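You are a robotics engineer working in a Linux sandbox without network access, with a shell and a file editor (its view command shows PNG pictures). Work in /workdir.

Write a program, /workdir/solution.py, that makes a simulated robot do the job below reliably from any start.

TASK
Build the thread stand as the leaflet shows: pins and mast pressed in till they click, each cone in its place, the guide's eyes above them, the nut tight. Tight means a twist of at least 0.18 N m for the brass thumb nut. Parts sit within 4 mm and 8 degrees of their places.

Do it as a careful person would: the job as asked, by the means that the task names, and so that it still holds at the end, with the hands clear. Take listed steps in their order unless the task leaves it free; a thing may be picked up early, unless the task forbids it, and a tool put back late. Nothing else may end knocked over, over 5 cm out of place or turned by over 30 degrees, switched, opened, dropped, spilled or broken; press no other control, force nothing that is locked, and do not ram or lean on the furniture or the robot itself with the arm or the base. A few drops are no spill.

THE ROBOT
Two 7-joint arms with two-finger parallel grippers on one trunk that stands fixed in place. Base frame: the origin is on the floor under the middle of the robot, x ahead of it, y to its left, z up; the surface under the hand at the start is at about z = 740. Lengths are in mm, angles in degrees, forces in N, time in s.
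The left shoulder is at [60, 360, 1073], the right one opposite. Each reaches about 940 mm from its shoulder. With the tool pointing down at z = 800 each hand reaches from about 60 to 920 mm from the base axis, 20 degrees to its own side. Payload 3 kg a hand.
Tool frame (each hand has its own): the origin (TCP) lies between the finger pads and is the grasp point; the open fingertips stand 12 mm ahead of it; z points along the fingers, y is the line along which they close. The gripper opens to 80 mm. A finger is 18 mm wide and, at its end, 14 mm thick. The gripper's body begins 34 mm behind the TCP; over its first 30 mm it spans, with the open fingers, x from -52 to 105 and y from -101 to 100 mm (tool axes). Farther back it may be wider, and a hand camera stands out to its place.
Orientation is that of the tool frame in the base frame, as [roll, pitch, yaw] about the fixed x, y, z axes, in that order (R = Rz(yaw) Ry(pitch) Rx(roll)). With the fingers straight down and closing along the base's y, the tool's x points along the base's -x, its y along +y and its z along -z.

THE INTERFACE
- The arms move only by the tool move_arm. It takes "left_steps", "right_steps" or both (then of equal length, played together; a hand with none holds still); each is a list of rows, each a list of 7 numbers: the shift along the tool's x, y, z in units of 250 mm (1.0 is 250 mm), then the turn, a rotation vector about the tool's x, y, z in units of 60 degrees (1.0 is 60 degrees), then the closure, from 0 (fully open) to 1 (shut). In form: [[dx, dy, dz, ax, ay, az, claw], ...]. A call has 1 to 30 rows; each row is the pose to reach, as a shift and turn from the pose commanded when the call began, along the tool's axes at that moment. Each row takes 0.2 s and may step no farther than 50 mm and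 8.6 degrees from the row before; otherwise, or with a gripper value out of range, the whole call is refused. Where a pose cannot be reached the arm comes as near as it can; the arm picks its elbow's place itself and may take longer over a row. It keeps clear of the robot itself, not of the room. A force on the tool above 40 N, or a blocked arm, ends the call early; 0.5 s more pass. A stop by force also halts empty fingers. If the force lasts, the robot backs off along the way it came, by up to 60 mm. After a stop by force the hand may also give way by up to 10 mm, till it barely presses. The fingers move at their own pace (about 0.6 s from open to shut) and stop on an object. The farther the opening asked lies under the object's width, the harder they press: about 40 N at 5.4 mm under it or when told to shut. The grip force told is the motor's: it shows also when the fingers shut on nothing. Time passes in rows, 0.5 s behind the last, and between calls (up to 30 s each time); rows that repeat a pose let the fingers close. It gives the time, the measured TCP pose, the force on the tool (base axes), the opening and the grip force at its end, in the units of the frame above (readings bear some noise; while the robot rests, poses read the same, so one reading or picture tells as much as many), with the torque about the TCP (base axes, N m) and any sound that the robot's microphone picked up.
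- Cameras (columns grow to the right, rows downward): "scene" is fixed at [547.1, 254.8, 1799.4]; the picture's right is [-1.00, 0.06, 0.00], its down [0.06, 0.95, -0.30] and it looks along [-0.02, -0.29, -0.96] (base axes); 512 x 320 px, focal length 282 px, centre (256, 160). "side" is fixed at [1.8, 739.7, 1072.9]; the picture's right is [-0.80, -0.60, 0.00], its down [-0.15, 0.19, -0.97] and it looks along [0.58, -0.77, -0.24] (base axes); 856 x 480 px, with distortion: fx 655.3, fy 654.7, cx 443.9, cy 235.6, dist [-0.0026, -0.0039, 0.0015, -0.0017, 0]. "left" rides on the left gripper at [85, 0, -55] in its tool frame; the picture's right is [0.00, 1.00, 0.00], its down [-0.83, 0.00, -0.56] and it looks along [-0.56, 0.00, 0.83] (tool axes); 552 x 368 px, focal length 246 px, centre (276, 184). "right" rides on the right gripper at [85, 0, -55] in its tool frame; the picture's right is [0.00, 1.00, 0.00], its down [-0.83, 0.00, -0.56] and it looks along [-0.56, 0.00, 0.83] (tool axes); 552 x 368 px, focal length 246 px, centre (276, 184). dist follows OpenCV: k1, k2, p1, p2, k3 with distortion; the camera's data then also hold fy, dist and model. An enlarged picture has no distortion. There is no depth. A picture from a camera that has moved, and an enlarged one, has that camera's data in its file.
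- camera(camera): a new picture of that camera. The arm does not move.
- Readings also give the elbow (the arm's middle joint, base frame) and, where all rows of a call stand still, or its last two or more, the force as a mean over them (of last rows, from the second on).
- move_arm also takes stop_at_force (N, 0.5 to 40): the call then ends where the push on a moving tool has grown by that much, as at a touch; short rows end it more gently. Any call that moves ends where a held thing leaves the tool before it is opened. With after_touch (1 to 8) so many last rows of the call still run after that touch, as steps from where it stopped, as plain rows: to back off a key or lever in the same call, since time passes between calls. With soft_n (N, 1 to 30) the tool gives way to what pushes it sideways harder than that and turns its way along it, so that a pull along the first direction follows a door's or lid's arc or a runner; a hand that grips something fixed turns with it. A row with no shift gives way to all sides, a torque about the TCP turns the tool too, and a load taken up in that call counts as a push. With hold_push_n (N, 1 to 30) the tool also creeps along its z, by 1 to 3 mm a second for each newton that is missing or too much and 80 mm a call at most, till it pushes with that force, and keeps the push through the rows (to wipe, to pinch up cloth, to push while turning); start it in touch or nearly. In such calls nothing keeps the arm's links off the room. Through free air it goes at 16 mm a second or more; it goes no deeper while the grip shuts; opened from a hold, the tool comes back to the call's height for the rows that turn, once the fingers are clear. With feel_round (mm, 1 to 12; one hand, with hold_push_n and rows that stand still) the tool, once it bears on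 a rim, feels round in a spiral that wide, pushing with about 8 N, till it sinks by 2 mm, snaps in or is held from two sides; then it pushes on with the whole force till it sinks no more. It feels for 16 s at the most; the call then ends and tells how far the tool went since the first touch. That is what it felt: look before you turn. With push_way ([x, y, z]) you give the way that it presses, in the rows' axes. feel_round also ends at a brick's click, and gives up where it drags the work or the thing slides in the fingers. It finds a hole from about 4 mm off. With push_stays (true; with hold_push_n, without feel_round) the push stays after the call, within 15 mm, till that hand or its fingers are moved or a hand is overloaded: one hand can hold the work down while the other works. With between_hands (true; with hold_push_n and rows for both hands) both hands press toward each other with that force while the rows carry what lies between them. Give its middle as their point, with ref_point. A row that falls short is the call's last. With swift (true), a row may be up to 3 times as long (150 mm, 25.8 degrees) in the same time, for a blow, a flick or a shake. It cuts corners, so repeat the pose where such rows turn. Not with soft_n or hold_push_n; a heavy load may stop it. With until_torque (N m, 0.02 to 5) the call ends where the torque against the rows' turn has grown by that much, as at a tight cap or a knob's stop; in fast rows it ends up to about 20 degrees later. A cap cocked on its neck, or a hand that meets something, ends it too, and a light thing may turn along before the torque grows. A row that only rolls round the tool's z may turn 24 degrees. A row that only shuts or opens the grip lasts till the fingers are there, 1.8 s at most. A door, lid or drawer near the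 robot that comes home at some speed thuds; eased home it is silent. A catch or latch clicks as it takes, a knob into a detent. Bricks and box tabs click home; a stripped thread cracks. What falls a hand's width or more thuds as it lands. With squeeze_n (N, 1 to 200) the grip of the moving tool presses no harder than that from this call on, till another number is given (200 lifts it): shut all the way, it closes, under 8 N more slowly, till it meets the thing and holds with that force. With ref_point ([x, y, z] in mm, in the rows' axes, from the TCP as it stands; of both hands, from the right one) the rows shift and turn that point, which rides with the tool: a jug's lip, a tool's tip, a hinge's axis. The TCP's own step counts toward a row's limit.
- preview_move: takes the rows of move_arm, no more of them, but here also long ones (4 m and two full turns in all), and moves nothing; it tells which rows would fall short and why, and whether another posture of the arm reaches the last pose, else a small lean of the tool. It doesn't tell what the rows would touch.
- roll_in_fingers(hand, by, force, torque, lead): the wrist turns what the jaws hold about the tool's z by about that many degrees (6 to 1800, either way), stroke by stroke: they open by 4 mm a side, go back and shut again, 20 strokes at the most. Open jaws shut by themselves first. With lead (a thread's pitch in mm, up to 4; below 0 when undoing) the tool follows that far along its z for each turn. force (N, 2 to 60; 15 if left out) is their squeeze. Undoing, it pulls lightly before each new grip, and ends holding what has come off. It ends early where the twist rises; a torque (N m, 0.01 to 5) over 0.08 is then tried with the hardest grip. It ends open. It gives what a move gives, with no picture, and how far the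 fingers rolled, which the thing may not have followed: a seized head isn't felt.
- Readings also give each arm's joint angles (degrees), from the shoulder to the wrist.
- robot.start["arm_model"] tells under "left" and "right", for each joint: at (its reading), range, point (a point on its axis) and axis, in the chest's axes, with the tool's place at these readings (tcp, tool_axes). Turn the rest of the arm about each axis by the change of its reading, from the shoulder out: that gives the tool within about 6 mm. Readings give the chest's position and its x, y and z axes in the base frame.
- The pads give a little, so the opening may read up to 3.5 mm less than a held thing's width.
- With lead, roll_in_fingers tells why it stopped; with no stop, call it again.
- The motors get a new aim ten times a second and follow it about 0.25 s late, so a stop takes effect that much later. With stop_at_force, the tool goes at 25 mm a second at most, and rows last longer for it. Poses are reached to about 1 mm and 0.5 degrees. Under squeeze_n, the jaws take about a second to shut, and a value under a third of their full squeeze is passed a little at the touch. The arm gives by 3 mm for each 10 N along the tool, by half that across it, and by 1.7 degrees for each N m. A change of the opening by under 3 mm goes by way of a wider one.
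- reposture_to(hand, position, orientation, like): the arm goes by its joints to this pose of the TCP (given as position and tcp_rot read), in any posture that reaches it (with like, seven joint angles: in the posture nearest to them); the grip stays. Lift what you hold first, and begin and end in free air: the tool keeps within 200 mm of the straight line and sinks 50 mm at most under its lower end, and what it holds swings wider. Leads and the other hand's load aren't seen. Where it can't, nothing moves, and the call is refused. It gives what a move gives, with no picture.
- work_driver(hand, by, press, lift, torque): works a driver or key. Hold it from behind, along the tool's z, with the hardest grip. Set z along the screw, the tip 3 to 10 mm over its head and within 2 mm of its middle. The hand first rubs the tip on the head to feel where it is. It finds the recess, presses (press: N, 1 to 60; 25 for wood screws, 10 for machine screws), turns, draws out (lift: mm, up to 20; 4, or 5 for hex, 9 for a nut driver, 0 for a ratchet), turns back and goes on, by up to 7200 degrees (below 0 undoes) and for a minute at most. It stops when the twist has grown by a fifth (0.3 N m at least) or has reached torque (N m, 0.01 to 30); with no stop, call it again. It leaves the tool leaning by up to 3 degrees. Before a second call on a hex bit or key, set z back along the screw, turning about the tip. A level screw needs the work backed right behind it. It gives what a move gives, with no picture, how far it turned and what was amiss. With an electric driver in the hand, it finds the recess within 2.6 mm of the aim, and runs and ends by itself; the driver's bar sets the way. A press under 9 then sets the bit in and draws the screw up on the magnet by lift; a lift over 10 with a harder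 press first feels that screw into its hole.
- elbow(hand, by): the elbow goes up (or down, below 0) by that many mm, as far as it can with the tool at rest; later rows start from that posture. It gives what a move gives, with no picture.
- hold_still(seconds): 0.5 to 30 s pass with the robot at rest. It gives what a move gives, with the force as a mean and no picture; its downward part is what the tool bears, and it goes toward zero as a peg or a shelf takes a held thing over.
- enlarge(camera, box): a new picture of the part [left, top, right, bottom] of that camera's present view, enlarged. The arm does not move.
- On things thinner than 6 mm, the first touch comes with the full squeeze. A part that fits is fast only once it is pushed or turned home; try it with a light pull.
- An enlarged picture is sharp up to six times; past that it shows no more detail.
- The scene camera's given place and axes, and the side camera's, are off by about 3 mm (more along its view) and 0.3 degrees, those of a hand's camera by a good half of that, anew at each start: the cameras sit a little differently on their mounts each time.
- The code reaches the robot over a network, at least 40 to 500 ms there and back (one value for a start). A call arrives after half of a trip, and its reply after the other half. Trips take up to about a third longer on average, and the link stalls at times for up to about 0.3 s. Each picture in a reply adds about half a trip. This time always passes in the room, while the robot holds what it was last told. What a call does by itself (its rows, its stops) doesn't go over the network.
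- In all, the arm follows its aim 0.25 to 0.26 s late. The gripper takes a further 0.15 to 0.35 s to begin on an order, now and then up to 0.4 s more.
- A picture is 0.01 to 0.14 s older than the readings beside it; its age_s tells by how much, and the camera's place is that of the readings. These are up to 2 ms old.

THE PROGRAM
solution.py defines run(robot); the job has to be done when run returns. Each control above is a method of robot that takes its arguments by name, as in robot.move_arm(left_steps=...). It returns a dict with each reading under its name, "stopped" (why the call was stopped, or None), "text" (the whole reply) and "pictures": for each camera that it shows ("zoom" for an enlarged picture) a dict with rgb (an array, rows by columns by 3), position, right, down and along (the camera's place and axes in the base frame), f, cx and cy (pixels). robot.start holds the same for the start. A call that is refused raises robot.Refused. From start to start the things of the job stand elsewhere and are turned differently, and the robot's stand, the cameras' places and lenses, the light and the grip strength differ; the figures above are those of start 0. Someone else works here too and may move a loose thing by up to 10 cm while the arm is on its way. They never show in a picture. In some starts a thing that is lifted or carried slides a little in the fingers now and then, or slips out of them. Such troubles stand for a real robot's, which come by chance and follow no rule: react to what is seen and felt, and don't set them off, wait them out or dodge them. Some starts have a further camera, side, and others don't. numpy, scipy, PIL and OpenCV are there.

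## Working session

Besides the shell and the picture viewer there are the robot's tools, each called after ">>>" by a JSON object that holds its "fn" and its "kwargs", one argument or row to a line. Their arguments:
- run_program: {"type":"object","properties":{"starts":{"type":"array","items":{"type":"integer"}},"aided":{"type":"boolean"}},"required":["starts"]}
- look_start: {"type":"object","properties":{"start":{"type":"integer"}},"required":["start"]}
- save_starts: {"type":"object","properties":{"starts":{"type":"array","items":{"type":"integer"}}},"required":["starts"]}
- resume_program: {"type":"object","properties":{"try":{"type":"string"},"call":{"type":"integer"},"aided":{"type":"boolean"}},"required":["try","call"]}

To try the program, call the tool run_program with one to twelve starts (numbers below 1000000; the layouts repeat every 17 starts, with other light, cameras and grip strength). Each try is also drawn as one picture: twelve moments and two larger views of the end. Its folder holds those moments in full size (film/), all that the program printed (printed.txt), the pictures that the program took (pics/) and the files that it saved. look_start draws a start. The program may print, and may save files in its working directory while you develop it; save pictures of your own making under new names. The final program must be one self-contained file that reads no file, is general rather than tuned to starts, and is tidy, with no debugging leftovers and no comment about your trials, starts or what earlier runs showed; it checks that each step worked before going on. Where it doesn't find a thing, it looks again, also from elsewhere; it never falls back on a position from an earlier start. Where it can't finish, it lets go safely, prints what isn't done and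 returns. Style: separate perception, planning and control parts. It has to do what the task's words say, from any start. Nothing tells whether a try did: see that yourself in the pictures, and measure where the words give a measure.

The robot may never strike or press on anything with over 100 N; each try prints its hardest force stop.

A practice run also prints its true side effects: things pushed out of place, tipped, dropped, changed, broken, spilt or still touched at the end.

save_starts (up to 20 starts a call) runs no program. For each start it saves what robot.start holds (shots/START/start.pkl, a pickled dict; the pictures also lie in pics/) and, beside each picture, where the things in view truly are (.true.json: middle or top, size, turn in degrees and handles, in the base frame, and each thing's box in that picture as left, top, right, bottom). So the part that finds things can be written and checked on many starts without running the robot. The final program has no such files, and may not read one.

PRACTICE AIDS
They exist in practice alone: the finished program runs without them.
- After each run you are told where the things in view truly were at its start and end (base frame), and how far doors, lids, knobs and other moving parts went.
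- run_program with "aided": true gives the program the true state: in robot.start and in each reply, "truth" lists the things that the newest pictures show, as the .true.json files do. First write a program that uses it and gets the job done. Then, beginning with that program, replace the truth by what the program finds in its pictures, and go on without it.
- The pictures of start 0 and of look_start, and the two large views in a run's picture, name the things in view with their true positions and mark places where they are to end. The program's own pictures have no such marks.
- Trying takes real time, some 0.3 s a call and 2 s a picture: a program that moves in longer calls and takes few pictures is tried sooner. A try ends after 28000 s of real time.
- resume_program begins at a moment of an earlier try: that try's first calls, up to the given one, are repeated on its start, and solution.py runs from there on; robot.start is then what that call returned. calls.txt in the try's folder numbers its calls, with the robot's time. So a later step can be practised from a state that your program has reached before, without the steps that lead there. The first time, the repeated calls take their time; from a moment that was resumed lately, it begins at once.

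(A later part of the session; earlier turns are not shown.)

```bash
                self.crew.park(hand)
            except Trouble as trouble:
                print(trouble)


def run(robot):
    job = Job(robot)
    try:
        job.finder.begin()
        job.build()
    except Trouble as trouble:
        print(f"Giving up: {trouble}")
    if job.scene:
        job.finish()
    if job.undone():
        print("Not done:", ", ".join(step.title for step in job.undone()))
    else:
        print("The thread stand is built.")
E
cat > dev/debug.py <<'E'


# ---- development hooks ----
import pickle, time, traceback, os, sys
cv2.setNumThreads(1)
_log = open('log.txt', 'w'); _S = dict(calls=0, n=0, job=None, cpu=time.process_time())
def L(*a):
    _log.write(' '.join(str(np.round(x, 2) if isinstance(x, (np.ndarray, float)) else x) for x in a) + '\n'); _log.flush()
_print = print
def print(*a):
    L('PRINT', *a)
    if not str(a[0]).endswith(': done'): _print(*a)
_call = Body.call
def _traced(self, control, **k):
    r = _call(self, control, **k); _S['calls'] += 1
    if control != 'enlarge':
        h = 'left' if 'left_steps' in k or k.get('hand') == 'left' else 'right'
        opts = {a: b for a, b in k.items() if 'steps' not in a and a not in ('push_way', 'like', 'position', 'orientation', 'hand')}
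        extra = [l for l in r['text'].split('\n') if not l.startswith(('left_', 'right_', 'chest', 'time', 'truth', 'left joints', 'right joints', 'stopped'))]
        L(f"  c{_S['calls']} t{r['time']:.0f}", h[0], control[:4], len(k.get(h + '_steps', [])), opts or '', r[h + '_position'], 'F', r[h + '_force'], 'op', r[h + '_opening'], r['stopped'] or '', ' | '.join(extra)[:200])
    return r
Body.call = _traced
def _draw(view, shape, T):
    im = (255 * (view.rgb / 255.) ** .7).astype(np.uint8)
    e = EdgeSearch(shape, T, view, 6, T[:3, 3])
    if e.count:
        for u, w in zip(view.project(e.points), e.support(max(1.2, .5 * view.scale(T[:3, 3])))):
            cv2.circle(im, (int((u[0] - .5) * 16), int((u[1] - .5) * 16)), 14, (0, 255, 255) if w > 0.35 else (255, 0, 0), -1, cv2.LINE_AA, 4)
    return im[::-1, ::-1]
def _truth(kind, T):
    key = {'base': 'stand base', 'red cone': 'red', 'yellow cone': 'yellow', 'blue cone': 'blue'}.get(kind.name, kind.name)
    c = apply(T, kind.shape.middle); t = [o for o in _S['job'].crew.body.readings.get('truth') or [] if key in o['name']]
    if not t: return ''
    o = min(t, key=lambda o: norm(c - o['centre'])); return f"ERR {np.round(c - o['centre'], 1)} tilt {o['tilt']}"
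def _wrap(name):
    f = globals()[name]
    def g(*a, **k):
        fit = f(*a, **k); kind = a[0].kind if isinstance(a[0], Thing) else a[0]
        T0 = a[0].T if isinstance(a[0], Thing) else a[1] @ a[2] if name == 'refit_held' else a[1]
        views = [x for x in a if isinstance(x, list)][0]; _S['n'] += 1; tag = f"f{_S['n']:03d}_{name[6:]}_{kind.name.replace(' ', '')}"
        d = difference(fit.T, T0, kind.shape)
        L(tag, f'r {fit.rating:.2f} seen {fit.seen:.2f} at', fit.T[:3, 3], 'd', d[:3], np.degrees(d[3:]), f'tilt {angle_between(fit.T[:3, 2], Z):.1f}', _truth(kind, fit.T))
        os.makedirs('fits', exist_ok=True)
        cv2.imwrite(f'fits/{tag}.jpg', np.hstack([_draw(v, kind.shape, fit.T) for v in views])[..., ::-1])
        pickle.dump(dict(kind=kind.name, T0=T0, T=fit.T, tool=a[1] if name == 'refit_held' else None, views=[_pack(v) for v in views]), open(f'fits/{tag}.pkl', 'wb'))
        return fit
    globals()[name] = g
def _shape_name(s):
    return next((k.name for k in KINDS.values() if k.shape is s), 'palm' if s is PALM else 2 * abs(s.solids[0].high[1]) if hasattr(s.solids[0], 'high') else None)
def _pack(v):
    return dict(png=cv2.imencode('.png', v.rgb)[1], camera=v.camera, told=v.told, f=v.f, centre=v.centre, level=v.level, blockers=[(T, _shape_name(s)) for T, s in v.blockers])
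for _n in ('refit_loose', 'refit_post', 'refit_held', 'refit_on_post'): _wrap(_n)
_plan = plan_transfer
def plan_transfer(hands, scene, thing, goals, *a):
    t0 = time.process_time(); p = _plan(hands, scene, thing, goals, *a)
    L('PLAN', thing.kind.name, thing.middle, 'direct' if a else 'detour', None if p is None else f"{p.hand.name} cost {p.cost:.2f} pitch {p.grasp.pitch} h {p.grasp.T[2,3]:.0f} slide {p.slide} out {p.way_out.round()} pick y {heading((p.part@p.grasp.T)[:3,1]):.0f} place y {heading((p.goal@p.grasp.T)[:3,1]):.0f}", f'{time.process_time()-t0:.0f}s')
    return p
_stock = Finder.take_stock
def _stock2(self, views, *a, **k):
    old = list(self.scene.things); _stock(self, views, *a, **k); _S['n'] += 1
    pickle.dump(dict(views=[_pack(v) for v in views], mat=self.scene.floor.mat, args=a, known=[(t.kind.name, t.T) for t in old]), open(f"stock{_S['n']:03d}.pkl", 'wb'))
    for t in self.scene.things:
        if t not in old: L('FOUND', t.kind.name, f'{t.rating:.2f}', t.middle, f'tilt {angle_between(t.T[:3, 2], Z):.0f} head {heading(t.T[:3, 0]):.1f}', _truth(t.kind, t.T))
Finder.take_stock = _stock2
_adv = Job.advance
def _advance(self, step):
    sc = self.scene
    L('STEP', step.title, 'call', _S['calls'], 'cpu', round(time.process_time() - _S['cpu']))
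    pickle.dump(dict(calls=_S['calls'], mat=sc.floor.mat, clutter=sc.clutter, things=[(t.kind.name, t.T, t.rating, t.built_in) for t in sc.things],
                     done={s.title: sc.things.index(s.thing) for g in self.groups for s in g if s.thing},
                     hands=[(vars(h.calibration), h.asked_opening) for h in self.crew.hands], time=self.crew.body.readings['time']), open(f"state{_S['calls']:04d}.pkl", 'wb'))
    return _adv(self, step)
Job.advance = _advance
_init = Job.__init__
def _init2(self, robot):
    _init(self, robot); _S['job'] = self
Job.__init__ = _init2
_begin = Finder.begin
def _begin2(self):
    job = _S['job']
    if job.crew.body.readings['time'] < 1: return _begin(self)
    s = pickle.load(open(RESUME, 'rb')); _S['calls'] = s['calls']; sc = job.crew.scene = Scene(s['mat']); sc.clutter = s['clutter']
    sc.things = [Thing(KINDS[n], T, r, b) for n, T, r, b in s['things']]
    for g in job.groups:
        for st in g:
            if st.title in s['done']: st.thing = sc.things[s['done'][st.title]]
    for h, (c, o) in zip(job.crew.hands, s['hands']): h.calibration, h.asked_opening = Calibration(**c), o
Finder.begin = _begin2
_run = run
def run(robot):
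    try: _run(robot)
    except Exception: L(traceback.format_exc()); _print(traceback.format_exc()[-600:])
    L('END cpu', round(time.process_time() - _S['cpu']))
E
cat >> dev/lib.py <<'E'
def unpack(p):
    v=View(dict(rgb=cv2.imdecode(p['png'],1),right=X,down=Y,along=Z,position=[0,0,0],f=p['f'],cx=p['centre'][0],cy=p['centre'][1]))
    v.camera,v.told,v.level=p['camera'],p['told'],p['level']
    v.blockers=[(T,KINDS[n].shape if n in KINDS else PALM if n=='palm' else fingers(round(n))) for T,n in p['blockers']]
    return v
E
cat > dev/stop.py <<'E'
_adv2 = Job.advance
def _stop(self, step):
    if step.kind == STOP_AT: raise SystemError('stop')
    return _adv2(self, step)
Job.advance = _stop
E
echo "STOP_AT='insert'" > /tmp/cfg.py; ./build.sh dev/debug.py dev/stop.py /tmp/cfg.py; python3 -m pyflakes solution.py 2>/dev/null | head; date
```

```text
2244 solution.py
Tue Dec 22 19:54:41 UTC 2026
```

>>> {"fn": "run_program", "kwargs": {
  "starts": [0,1,6,10],
  "aided": true
}}

```text
start 0: the program ran to its end; ended at 174 s after 76 calls; force stops 0; side effects: none; picture: runs/016_start0/film.png
truly, at the start (base frame, mm): thread stand base middle [573.0, -50.0, 771.0], turned -90.0 degrees; grey cone disc middle [386.0, 294.0, 753.0], turned -179.0 degrees; white cone insert middle [573.0, -229.0, 768.0], turned 165.0 degrees; red thread cone middle [362.0, -257.0, 800.0], turned -15.0 degrees; grey cone disc middle [578.0, 150.0, 753.0], turned 165.0 degrees; white cone insert middle [390.0, -473.0, 759.0], turned -90.0 degrees; yellow thread cone middle [760.0, 20.0, 788.0], turned -153.0 degrees; grey cone disc middle [497.0, 358.0, 744.0], turned 72.0 degrees; white cone insert middle [346.0, -358.0, 768.0], turned 33.0 degrees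; blue thread cone middle [622.0, -364.0, 800.0], turned 178.0 degrees; thread guide middle [413.0, -115.0, 754.0], turned -90.0 degrees; steel spool pin middle [648.0, 260.0, 804.0], turned -90.0 degrees; steel spool pin middle [648.0, 220.0, 804.0], turned -90.0 degrees; steel spool pin middle [648.0, 180.0, 804.0], turned -90.0 degrees; square mast middle [378.0, 144.0, 769.0], turned 115.0 degrees; brass thumb nut middle [321.0, -122.0, 752.0], turned 124.0 degrees
truly, at the end (base frame, mm): thread stand base middle [573.0, -50.0, 771.0], turned -90.0 degrees; grey cone disc middle [386.0, 294.0, 753.0], turned -179.0 degrees; white cone insert middle [573.0, -229.0, 768.0], turned 165.0 degrees; red thread cone middle [362.0, -257.0, 800.0], turned -15.0 degrees; grey cone disc middle [578.0, 150.0, 753.0], turned 165.0 degrees; white cone insert middle [390.0, -473.0, 759.0], turned -90.0 degrees; yellow thread cone middle [760.0, 20.0, 788.0], turned -153.0 degrees; grey cone disc middle [497.0, 358.0, 744.0], turned 72.0 degrees; white cone insert middle [346.0, -358.0, 768.0], turned 33.0 degrees; blue thread cone middle [622.0, -364.0, 800.0], turned 178.0 degrees; thread guide middle [413.0, -115.0, 754.0], turned -90.0 degrees; steel spool pin middle [648.0, 260.0, 804.0], turned -90.0 degrees; steel spool pin middle [648.0, 220.0, 804.0], turned -90.0 degrees; steel spool pin middle [648.0, 180.0, 804.0], turned -90.0 degrees; square mast middle [378.0, 144.0, 769.0], turned 115.0 degrees; brass thumb nut middle [321.0, -122.0, 752.0], turned 124.0 degrees
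the pin cannot be seen in the fingers; trying again
Giving up: the left hand finds no free way
Not done: left pin, middle pin, right pin, left disc, middle disc, right disc, left insert, middle insert, right insert, red cone, yellow cone, blue cone, mast, guide, nut

start 1: the program ran to its end; ended at 118 s after 53 calls; force stops 0; side effects: none; picture: runs/016_start1/film.png
truly, at the start (base frame, mm): thread stand base middle [606.0, 78.0, 771.0], turned 95.0 degrees; grey cone disc middle [658.0, 436.0, 749.0], turned -3.0 degrees; white cone insert middle [559.0, -113.0, 768.0], turned -80.0 degrees; red thread cone middle [617.0, -400.0, 763.0], turned -159.0 degrees; grey cone disc middle [533.0, 268.0, 753.0], turned 29.0 degrees; white cone insert middle [455.0, -340.0, 753.0], turned -165.0 degrees; yellow thread cone middle [578.0, -189.0, 800.0], turned 138.0 degrees; grey cone disc middle [421.0, 477.0, 744.0], turned 144.0 degrees; white cone insert middle [757.0, -206.0, 759.0], turned 32.0 degrees; blue thread cone middle [374.0, -309.0, 800.0], turned -120.0 degrees; thread guide middle [384.0, -36.0, 754.0], turned -118.0 degrees; steel spool pin middle [648.0, 360.0, 804.0], turned -90.0 degrees; steel spool pin middle [648.0, 320.0, 804.0], turned -90.0 degrees; steel spool pin middle [648.0, 280.0, 804.0], turned -90.0 degrees; square mast middle [378.0, 244.0, 769.0], turned 127.0 degrees; brass thumb nut middle [538.0, -317.0, 752.0], turned 152.0 degrees
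truly, at the end (base frame, mm): thread stand base middle [606.0, 78.0, 771.0], turned 95.0 degrees; grey cone disc middle [658.0, 436.0, 749.0], turned -3.0 degrees; white cone insert middle [559.0, -113.0, 768.0], turned -80.0 degrees; red thread cone middle [617.0, -400.0, 763.0], turned -159.0 degrees; grey cone disc middle [533.0, 268.0, 753.0], turned 29.0 degrees; white cone insert middle [455.0, -340.0, 753.0], turned -165.0 degrees; yellow thread cone middle [578.0, -189.0, 800.0], turned 138.0 degrees; grey cone disc middle [421.0, 477.0, 744.0], turned 144.0 degrees; white cone insert middle [757.0, -206.0, 759.0], turned 32.0 degrees; blue thread cone middle [374.0, -309.0, 800.0], turned -120.0 degrees; thread guide middle [384.0, -36.0, 754.0], turned -118.0 degrees; steel spool pin middle [648.0, 360.0, 804.0], turned -90.0 degrees; steel spool pin middle [648.0, 320.0, 804.0], turned -90.0 degrees; steel spool pin middle [648.0, 280.0, 804.0], turned -90.0 degrees; square mast middle [378.0, 244.0, 769.0], turned 127.0 degrees; brass thumb nut middle [538.0, -317.0, 752.0], turned 152.0 degrees
Giving up: the left hand did not get through (None)
the left hand finds no free way
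Not done: left pin, middle pin, right pin, left disc, middle disc, right disc, left insert, middle insert, right insert, red cone, yellow cone, blue cone, mast, guide, nut

start 6: the program ran to its end; ended at 144 s after 66 calls; force stops 0; side effects: none; picture: runs/016_start6/film.png
truly, at the start (base frame, mm): thread stand base middle [612.0, 77.0, 771.0], turned 106.0 degrees; grey cone disc middle [597.0, 489.0, 744.0], turned 127.0 degrees; white cone insert middle [523.0, -121.0, 768.0], turned -45.0 degrees; red thread cone middle [335.0, -237.0, 800.0], turned 176.0 degrees; grey cone disc middle [727.0, 357.0, 744.0], turned 0.0 degrees; white cone insert middle [527.0, -332.0, 759.0], turned -75.0 degrees; yellow thread cone middle [638.0, -110.0, 800.0], turned -90.0 degrees; grey cone disc middle [762.0, 464.0, 744.0], turned 75.0 degrees; white cone insert middle [440.0, -136.0, 768.0], turned -74.0 degrees; blue thread cone middle [662.0, -212.0, 800.0], turned -54.0 degrees; thread guide middle [412.0, 35.0, 754.0], turned -90.0 degrees; steel spool pin middle [648.0, 410.0, 804.0], turned -90.0 degrees; steel spool pin middle [648.0, 370.0, 804.0], turned -90.0 degrees; steel spool pin middle [648.0, 330.0, 804.0], turned -90.0 degrees; square mast middle [378.0, 294.0, 769.0], turned 125.0 degrees; brass thumb nut middle [332.0, -61.0, 756.0], turned 111.0 degrees
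truly, at the end (base frame, mm): thread stand base middle [612.0, 77.0, 771.0], turned 106.0 degrees; grey cone disc middle [597.0, 489.0, 744.0], turned 127.0 degrees; white cone insert middle [523.0, -121.0, 768.0], turned -45.0 degrees; red thread cone middle [335.0, -237.0, 800.0], turned 176.0 degrees; grey cone disc middle [727.0, 357.0, 744.0], turned 0.0 degrees; white cone insert middle [527.0, -332.0, 759.0], turned -75.0 degrees; yellow thread cone middle [638.0, -110.0, 800.0], turned -90.0 degrees; grey cone disc middle [762.0, 464.0, 744.0], turned 75.0 degrees; white cone insert middle [440.0, -136.0, 768.0], turned -74.0 degrees; blue thread cone middle [662.0, -212.0, 800.0], turned -54.0 degrees; thread guide middle [412.0, 35.0, 754.0], turned -90.0 degrees; steel spool pin middle [648.0, 410.0, 804.0], turned -90.0 degrees; steel spool pin middle [648.0, 370.0, 804.0], turned -90.0 degrees; steel spool pin middle [648.0, 330.0, 804.0], turned -90.0 degrees; square mast middle [378.0, 294.0, 769.0], turned 125.0 degrees; brass thumb nut middle [332.0, -61.0, 756.0], turned 111.0 degrees
Giving up: the right hand finds no free way
Not done: left pin, middle pin, right pin, left disc, middle disc, right disc, left insert, middle insert, right insert, red cone, yellow cone, blue cone, mast, guide, nut

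start 10: the program ran to its end; ended at 10 s after 6 calls; force stops 0; side effects: none; picture: runs/016_start10/film.png
truly, at the start (base frame, mm): thread stand base middle [673.0, 100.0, 771.0], turned -90.0 degrees; grey cone disc middle [822.0, 386.0, 749.0], turned -51.0 degrees; white cone insert middle [544.0, -122.0, 768.0], turned -105.0 degrees; red thread cone middle [640.0, -108.0, 800.0], turned -100.0 degrees; grey cone disc middle [793.0, 44.0, 753.0], turned -136.0 degrees; white cone insert middle [817.0, -101.0, 763.0], turned 148.0 degrees; yellow thread cone middle [506.0, -286.0, 791.0], turned -71.0 degrees; grey cone disc middle [485.0, 462.0, 752.0], turned -158.0 degrees; white cone insert middle [834.0, -193.0, 759.0], turned -84.0 degrees; blue thread cone middle [733.0, -76.0, 800.0], turned 91.0 degrees; thread guide middle [514.0, 45.0, 754.0], turned 87.0 degrees; steel spool pin middle [748.0, 410.0, 804.0], turned -90.0 degrees; steel spool pin middle [748.0, 370.0, 804.0], turned -90.0 degrees; steel spool pin middle [748.0, 330.0, 804.0], turned -90.0 degrees; square mast middle [478.0, 294.0, 769.0], turned 120.0 degrees; brass thumb nut middle [422.0, -52.0, 752.0], turned -88.0 degrees
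truly, at the end (base frame, mm): thread stand base middle [673.0, 100.0, 771.0], turned -90.0 degrees; grey cone disc middle [822.0, 386.0, 749.0], turned -51.0 degrees; white cone insert middle [544.0, -122.0, 768.0], turned -105.0 degrees; red thread cone middle [640.0, -108.0, 800.0], turned -100.0 degrees; grey cone disc middle [793.0, 44.0, 753.0], turned -136.0 degrees; white cone insert middle [817.0, -101.0, 763.0], turned 148.0 degrees; yellow thread cone middle [506.0, -286.0, 791.0], turned -71.0 degrees; grey cone disc middle [485.0, 462.0, 752.0], turned -158.0 degrees; white cone insert middle [834.0, -193.0, 759.0], turned -84.0 degrees; blue thread cone middle [733.0, -76.0, 800.0], turned 91.0 degrees; thread guide middle [514.0, 45.0, 754.0], turned 87.0 degrees; steel spool pin middle [748.0, 410.0, 804.0], turned -90.0 degrees; steel spool pin middle [748.0, 370.0, 804.0], turned -90.0 degrees; steel spool pin middle [748.0, 330.0, 804.0], turned -90.0 degrees; square mast middle [478.0, 294.0, 769.0], turned 120.0 degrees; brass thumb nut middle [422.0, -52.0, 752.0], turned -88.0 degrees
Giving up: the left hand finds no free way
Not done: left pin, middle pin, right pin, left disc, middle disc, right disc, left insert, middle insert, right insert, red cone, yellow cone, blue cone, mast, guide, nut
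```

```bash
cd /workdir; cat build.sh; wc -l src/*.py dev/*.py; ls runs | tail
```

```text
#!/bin/bash
# usage: build.sh [extra files appended]  -> solution.py
cd /workdir
cat src/*.py "$@" > solution.py
python3 -c "import ast;ast.parse(open('solution.py').read())" && wc -l solution.py
   222 src/00_geometry.py
    43 src/10_shape.py
   112 src/15_parts.py
   228 src/20_edges.py
    74 src/30_mat.py
   135 src/35_search.py
   100 src/40_scene.py
    53 src/45_closeups.py
   116 src/50_arm.py
   154 src/55_room.py
   182 src/60_grasps.py
   121 src/70_hand.py
   116 src/75_crew.py
    98 src/80_finder.py
   255 src/85_handling.py
   136 src/90_job.py
    47 dev/base0.py
    47 dev/basefit.py
    42 dev/basefit2.py
    93 dev/debug.py
    10 dev/expo.py
    18 dev/grid.py
    44 dev/gridcal.py
    43 dev/lib.py
    34 dev/meas.py
    17 dev/mosaic.py
    18 dev/small.py
     5 dev/stop.py
     3 dev/sv.py
     5 dev/sv2.py
    17 dev/t_cal.py
    17 dev/t_cal2.py
    34 dev/t_col.py
    13 dev/t_ik.py
     8 dev/t_ik2.py
     5 dev/t_leaf.py
    21 dev/t_leaf2.py
    14 dev/t_leaf3.py
    10 dev/t_mat.py
    17 dev/t_ov.py
    28 dev/t_plan.py
    17 dev/t_plan2.py
    22 dev/t_prof.py
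    26 dev/t_scene.py
    18 dev/t_search.py
    16 dev/tile.py
    44 dev/x_common.py
    34 dev/x_phys1.py
    57 dev/x_phys2.py
    25 dev/x_phys3.py
    37 dev/x_phys4.py
    19 dev/x_phys5.py
    28 dev/x_survey.py
  3098 total
009_start16
010_start7
011_start7
012_start7
013_start7
014_start7
016_start0
016_start1
016_start10
016_start6
```

```bash
cd /workdir; cat src/00_geometry.py src/10_shape.py src/15_parts.py
```

```text
"""Builds the thread stand of the leaflet with two arms and their hand cameras.

Parts of the program: geometry and part models, perception, planning, control, the job.
Lengths are in mm, angles in degrees, forces in N. A pose is a 4 x 4 matrix.
"""
import copy
from dataclasses import dataclass, field
from functools import cached_property, lru_cache

import cv2
import numpy as np
from scipy import ndimage
from scipy.spatial import cKDTree
from scipy.spatial.transform import Rotation

# ======================================================================================
# Geometry
# ======================================================================================

X, Y, Z = np.eye(3)


def unit(v):
    v = np.asarray(v, float)
    return v / np.maximum(np.linalg.norm(v, axis=-1, keepdims=True), 1e-12)


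def norm(v):
    return float(np.linalg.norm(v))


def pose(rotation=None, position=(0, 0, 0)):
    T = np.eye(4)
    if rotation is not None:
        T[:3, :3] = rotation
    T[:3, 3] = position
    return T


def turn(axis, degrees):
    """The pose that turns about an axis through the origin."""
    return pose(cv2.Rodrigues(unit(axis) * np.radians(degrees))[0])


def shift(x=0.0, y=0.0, z=0.0):
    return pose(None, (x, y, z))


def raised(T, height):
    return shift(0, 0, height) @ T


def at_height(T, z):
    return raised(T, z - T[2, 3])


def inverse(T):
    return pose(T[:3, :3].T, -T[:3, :3].T @ T[:3, 3])


def apply(T, points):
    return np.asarray(points, float) @ T[:3, :3].T + T[:3, 3]


def turn_vector(R):
    return Rotation.from_matrix(R[:3, :3]).as_rotvec(degrees=True)


def angle_between(a, b):
    return float(np.degrees(np.arccos(np.clip(unit(a) @ unit(b), -1, 1))))


def heading(v):
    return float(np.degrees(np.arctan2(v[1], v[0])))


def wrap(degrees, period=360.0):
    return (degrees + period / 2) % period - period / 2


def nudged(T, step, pivot):
    """T shifted by step[:3] and turned about the pivot by step[3:] (radians)."""
    R = cv2.Rodrigues(np.asarray(step[3:], float))[0]
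    return pose(R @ T[:3, :3], R @ (T[:3, 3] - pivot) + pivot + step[:3])


def swing(a, b):
    """The smallest turn that takes direction a to direction b."""
    axis = np.cross(a, b)
    if norm(axis) < 1e-9:
        axis = np.cross(a, X if abs(a[0]) < 0.9 else Y)
    return turn(axis, angle_between(a, b))


def aligned(T, axis):
    """The pose, turned about its origin so that its z lies along the axis."""
    return pose((swing(T[:3, 2], axis) @ T)[:3, :3], T[:3, 3])


def between(A, B, share):
    """The pose that share of the way from A to B."""
    step = np.radians(turn_vector(A[:3, :3].T @ B[:3, :3])) * share
    return pose(A[:3, :3] @ cv2.Rodrigues(step)[0], A[:3, 3] + share * (B[:3, 3] - A[:3, 3]))


def gap(A, B):
    """Distance and angle between two poses."""
    return norm(A[:3, 3] - B[:3, 3]), norm(turn_vector(A[:3, :3].T @ B[:3, :3]))


def _span(p, d, low, high):
    """The range of t in which p + t d lies between low and high."""
    d = np.where(np.abs(d) < 1e-9, 1e-9, d)
    a, b = (low - p) / d, (high - p) / d
    return np.minimum(a, b), np.maximum(a, b)


class Box:
    def __init__(self, xs, ys, zs):
        self.low, self.high = np.array([xs, ys, zs], float).T

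    def distance(self, p):
        d = np.maximum(self.low - p, p - self.high)
        return np.linalg.norm(np.maximum(d, 0), axis=-1) + np.minimum(d.max(-1), 0)

    def blocks(self, p, d, skin):
        """Whether the lines from p to p + d pass through the box, deeper than skin."""
        a, b = _span(p, d, self.low + skin, self.high - skin)
        return np.maximum(a.max(-1), 0) < np.minimum(b.min(-1), 1)

    def surface(self, step):
        axes = [np.linspace(a, b, int(np.ceil((b - a) / step)) + 1) for a, b in zip(self.low, self.high)]
        p = np.stack(np.meshgrid(*axes), -1).reshape(-1, 3)
        return p[self.distance(p) > -1e-6]


class Frustum:
    """A solid round the z axis (or a parallel to it), of radius r0 at z0 and r1 at z1."""

    def __init__(self, z0, z1, r0, r1=None, centre=(0, 0)):
        self.z0, self.z1, self.r0 = z0, z1, r0
        self.r1 = r0 if r1 is None else r1
        self.slope = (self.r1 - r0) / (z1 - z0)
        self.centre = np.array(centre, float)

    def radius(self, z):
        return self.r0 + self.slope * (np.clip(z, self.z0, self.z1) - self.z0)

    def distance(self, p):
        z = p[..., 2]
        out = np.hypot(p[..., 0] - self.centre[0], p[..., 1] - self.centre[1]) - self.radius(z)
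        up = np.maximum(self.z0 - z, z - self.z1)
        return np.hypot(np.maximum(out, 0), np.maximum(up, 0)) + np.minimum(np.maximum(out, up), 0)

    def blocks(self, p, d, skin):
        t0, t1 = _span(p[..., 2], d[..., 2], self.z0 + skin, self.z1 - skin)
        t0, t1 = np.maximum(t0, 0), np.minimum(t1, 1)
        q, e = p[..., :2] - self.centre, d[..., :2]
        r, dr = self.r0 - skin + self.slope * (p[..., 2] - self.z0), self.slope * d[..., 2]
        a, b, c = (e * e).sum(-1) - dr * dr, (q * e).sum(-1) - r * dr, (q * q).sum(-1) - r * r
        nearest = np.clip(-b / np.where(np.abs(a) < 1e-9, 1e-9, a), t0, np.maximum(t0, t1))
        return (t0 < t1) & (np.min([(a * t + 2 * b) * t + c for t in (t0, t1, nearest)], 0) < 0)

    def surface(self, step):
        levels = [(z, self.radius(z)) for z in np.linspace(self.z0, self.z1, int(np.ceil((self.z1 - self.z0) / step)) + 1)]
        levels += [(z, r) for z, rim in (levels[0], levels[-1]) for r in np.arange(0, rim - step / 2, step)]
        return np.vstack([ring(z, r, self.centre, max(6, int(2 * np.pi * r / step)))[0] for z, r in levels])

    def outline(self, eye, step):
        """Points and directions of the two lines at which the mantle turns away from the eye."""
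        e = eye[:2] - self.centre
        reach = (self.r0 + self.slope * (eye[2] - self.z0)) / max(norm(e), 1e-6)
        if abs(reach) >= 0.995:
            return np.zeros((0, 3)), np.zeros((0, 3))
        lines = []
        for side in (-1, 1):
            a = np.arctan2(e[1], e[0]) + side * np.arccos(reach)
            way = np.array([np.cos(a), np.sin(a)])
            lines.append(segment([*(self.centre + self.r0 * way), self.z0], [*(self.centre + self.r1 * way), self.z1], step))
        return joined(lines)


class Leaning:
    """Another solid, at a pose."""

    def __init__(self, solid, T):
        self.solid, self.T, self.back = solid, T, inverse(T)

    def distance(self, p):
        return self.solid.distance(apply(self.back, p))

    def blocks(self, p, d, skin):
        return self.solid.blocks(apply(self.back, p), d @ self.T[:3, :3], skin)

    def surface(self, step):
        return apply(self.T, self.solid.surface(step))


def ring(z, r, centre=(0, 0), count=36):
    """Points and directions of a level circle."""
    a = (np.arange(count) + 0.5) * 2 * np.pi / count
    c, s = np.cos(a), np.sin(a)
    return np.c_[centre[0] + r * c, centre[1] + r * s, np.full(count, float(z))], np.c_[-s, c, 0 * a]


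def segment(a, b, step):
    a, b = np.array(a, float), np.array(b, float)
    count = max(2, int(round(norm(b - a) / step)))
    share = (np.arange(count)[:, None] + 0.5) / count
    return a + share * (b - a), np.tile(unit(b - a), (count, 1))


def rectangle(xs, ys, z, step, corner=0.0):
    """Points and directions of a level rectangle, without its corners."""
    (x0, x1), (y0, y1), c = xs, ys, corner
    return joined([segment((x0 + c, y, z), (x1 - c, y, z), step) for y in ys]
                  + [segment((x, y0 + c, z), (x, y1 - c, z), step) for x in xs])


def joined(lines):
    return np.vstack([p for p, _ in lines]), np.vstack([t for _, t in lines])



class Shape:
    """A rigid thing: solids for hiding and for clearance, and the edges that pictures show."""

    def __init__(self, solids, lines=(), mantles=(), step=3.0):
        self.solids, self.mantles, self.step = list(solids), list(mantles), step
        self.lines = joined(lines) if len(lines) else (np.zeros((0, 3)), np.zeros((0, 3)))
        rough = self.surface(8.0)
        self.middle = (rough.min(0) + rough.max(0)) / 2
        self.radius = float(np.linalg.norm(rough - self.middle, axis=1).max())

    @cached_property
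    def points(self):
        return self.surface(max(4.0, self.radius / 25))

    @cached_property
    def corners(self):
        """Few points, which include the outermost."""
        return np.vstack([s.surface(1e3 if isinstance(s, Box) else 12.0) for s in self.solids])

    @cached_property
    def core(self):
        """A few points that lie well inside, the innermost first."""
        points = np.random.default_rng(0).uniform(self.points.min(0), self.points.max(0), (2000, 3))
        points = points[self.distance(points) < -2][:30]
        return points[np.argsort(np.linalg.norm(points - self.middle, axis=1))]

    def surface(self, step):
        points = np.vstack([s.surface(step) for s in self.solids])
        return points[self.distance(points) > -0.5]

    def distance(self, points):
        return np.min([s.distance(points) for s in self.solids], 0)

    def hides(self, points, eye, skin=0.3):
        return np.any([s.blocks(points, eye - points, skin) for s in self.solids], 0)

    def edges(self, eye):
        """Points and directions of the edges that are seen from the eye."""
        points, ways = joined([self.lines] + [m.outline(eye, self.step) for m in self.mantles])
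        seen = ~self.hides(points, eye)
        return points[seen], ways[seen]


# ======================================================================================
# The parts. Each has its origin in the middle of its underside and z up, as when built in.
# ======================================================================================


def turned(profile, rings, step=3.0):
    """A round shape from (z, radius) corners; rings are the (z, radius) of its circular edges."""
    solids = [Frustum(z0, z1, r0, r1) for (z0, r0), (z1, r1) in zip(profile, profile[1:]) if z1 > z0]
    lines = [ring(z, r, count=max(12, int(2 * np.pi * r / step))) for z, r in rings]
    return Shape(solids, lines, [s for s in solids if s.z1 - s.z0 > 1.5 * step], step)


def box_edges(box, step, upright_step):
    (x0, y0, z0), (x1, y1, z1) = box.low, box.high
    return [rectangle((x0, x1), (y0, y1), z, step) for z in (z0, z1)] + [
        segment((x, y, z0), (x, y, z1), upright_step) for x in (x0, x1) for y in (y0, y1)]


def square(half, z, step, y=0.0):
    return rectangle((-half, half), (y - half, y + half), z, step)


MAT_SIZE, MAT_THICKNESS, MAT_GRID = np.array([370.0, 720.0]), 9.0, 10.0
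MAT = Shape([Box((-185, 185), (-360, 360), (-MAT_THICKNESS, 0))], [rectangle((-185, 185), (-360, 360), 0, 12)])

BOSSES, BOSS_TOP = [(-80, -22), (0, -22), (80, -22)], 30.0     # left to right, with the mast behind
SOCKET, SOCKET_TOP = (0, 42), 44.0
BASE = Shape(
    [Box((-125, 125), (-48.5, 48.5), (0, 18)), Box((-111, 111), (-62.5, 62.5), (0, 18)), Box((-13, 13), (29, 55), (18, 42.5))]
    + [Frustum(0, 18, 14, centre=(x, y)) for x in (-111, 111) for y in (-48.5, 48.5)]
    + [Frustum(18, 29, 12, centre=c) for c in BOSSES],
    [rectangle((-125, 125), (-62.5, 62.5), z, 8, corner=14) for z in (0, 17.5)]
    + [ring(z, r, c, n) for c in BOSSES for z, r, n in ((30, 11.8, 24), (30, 5.1, 16), (29, 4.1, 12))]
    + [square(half, z, 3, 42) for half, z in ((12.8, 44), (7.7, 44), (6.2, 42.5))])

PIN = turned([(0, 4), (92, 4), (97, 3.5), (100, 2.3)], [(0, 3.8), (100, 2.2)], 2.0)
DISC = turned([(0, 28), (8, 28)], [(0, 28), (8, 27.8), (8, 4.8), (0, 4.8)], 4.0)
INSERT = turned([(0, 15.3), (36, 12.4), (38, 10.5)], [(0.3, 15.2), (38, 10.7), (38, 4.6), (0, 4.6)])
CONE = turned([(0, 21.5), (10, 21.2), (10, 24), (13, 28), (89, 19.8), (92, 16), (92, 10.5), (102, 9.6)],
              [(0, 21.5), (0, 18.5), (12.5, 27.8), (89.5, 19.5), (102, 9.6), (102, 6.7)], 4.0)
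NUT = turned([(0, 6.5), (5, 6.5), (5, 14), (14, 14)], [(0, 6.5), (0, 3.1), (5, 13.8), (14, 13.6), (14, 3.1)], 2.5)

_STUD = Frustum(270, 281, 2.9)
MAST = Shape([Box((-6, 6), (-6, 6), (1.5, 260)), Box((-4, 4), (-4, 4), (260, 269)), _STUD],
             box_edges(Box((-6, 6), (-6, 6), (1.5, 260)), 2, 12) + box_edges(Box((-4, 4), (-4, 4), (260, 269)), 2, 2)
             + [ring(282, 2.2, count=12)], [_STUD], 1.5)

EYES = [(x, -64) for x in (-80, 0, 80)]
GUIDE = Shape(
    [Box((-11, 11), (-11, 11), (0, 10)), Box((-7, 7), (-56, -11), (0, 10)), Box((-95, 95), (-72, -56), (0, 10))],
    [line for z in (0, 10) for line in (
        rectangle((-95, 95), (-72, -56), z, 6), square(11, z, 3), square(4.6, z, 2),
        segment((-7, -56, z), (-7, -11, z), 5), segment((7, -56, z), (7, -11, z), 5),
        *(ring(z, r, c, 12) for c in EYES for r in (5.8, 3.5)))])

_BLOCK = Box((-20, 20), (-60, 60), (0, 30))
BLOCK = Shape([_BLOCK], box_edges(_BLOCK, 5, 5))
BLOCK_HOLES = [(0, y, 5) for y in (-40, 0, 40)]
CRADLE_HEIGHT = 14.0


def _leaflet():
    """A board that stands on its lower edge, along x, and leans back toward y, with its printed frames."""
    lean = raised(turn(X, -29), 4)
    strokes = [((-210, z), (210, z), 10) for z in (-2, 7)] + [((x, 7), (x, 140), 10) for x in (-210, -201, -121, -40, 42, 122, 200, 210)]
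    strokes += [((123, z), (196, z), 4) for z in (46, 82)] + [((x, 46), (x, 82), 4) for x in (123, 196)]
    lines = [segment(*apply(lean, [(a[0], 0, a[1]), (b[0], 0, b[1])]), step) for a, b, step in strokes]
    shape = Shape([Leaning(Box((-210, 210), (0, 8), (-2, 305)), lean)], lines)
    shape.core = apply(lean, [(x, 0, 20) for x in (0, -60, 60, -120, 120, -180, 180)])
    return shape


LEAFLET = _leaflet()

CAMERA = pose(np.array([[0, 1, 0], [-0.8267, 0, -0.5626], [-0.5626, 0, 0.8267]]).T, (85, 0, -55))
FINGERTIP = 12.5
PALM = Shape([Box((-18, 18), (-101, 101), (-46, -34)), Box((-28, 28), (-101, 101), (-105, -46)), Box((-52, -28), (-24, 24), (-81, -45)),
              Box((81, 105), (-14, 14), (-80, -52)), Box((28, 84), (-14, 14), (-96, -70)), Frustum(-260, -105, 50)])


@lru_cache(maxsize=None)
def fingers(opening):
    half = opening / 2
    return Shape([Box((-x, x), sorted((side * (half + y0), side * (half + y1))), zs)
                  for side in (-1, 1) for x, y0, y1, zs in ((9, 0, 15, (-5, FINGERTIP)), (10.5, 7, 26, (-34, -5)))])


@dataclass(frozen=True, eq=False)
class Kind:
    name: str
    shape: Shape
    tint: str
    tilts: tuple        # how far it may lean when loose, the likeliest first
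    symmetry: float     # the turn round its z after which it looks the same; 0 if it is round
    grain: int = 1      # how coarsely it may be searched for


KINDS = {kind.name: kind for kind in (
    Kind("base", BASE, "dark", (0,), 360, 3),
    Kind("block", BLOCK, "wood", (0,), 180),
    Kind("pin", PIN, "any", (90,), 0),
    Kind("disc", DISC, "pale", (0, 18), 0),
    Kind("insert", INSERT, "pale", (0, 95, 22, 180), 0),
    Kind("red cone", CONE, "red", (0, 96, 52, 20, 74), 0),
    Kind("yellow cone", CONE, "yellow", (0, 96, 52, 20, 74), 0),
    Kind("blue cone", CONE, "blue", (0, 96, 52, 20, 74), 0),
    Kind("mast", MAST, "pale", (90,), 90, 2),
    Kind("guide", GUIDE, "dark", (0,), 360, 2),
    Kind("nut", NUT, "yellow", (0, 45, 180, 20, 90), 0),
    Kind("leaflet", LEAFLET, "pale", (0,), 360, 2))}
```

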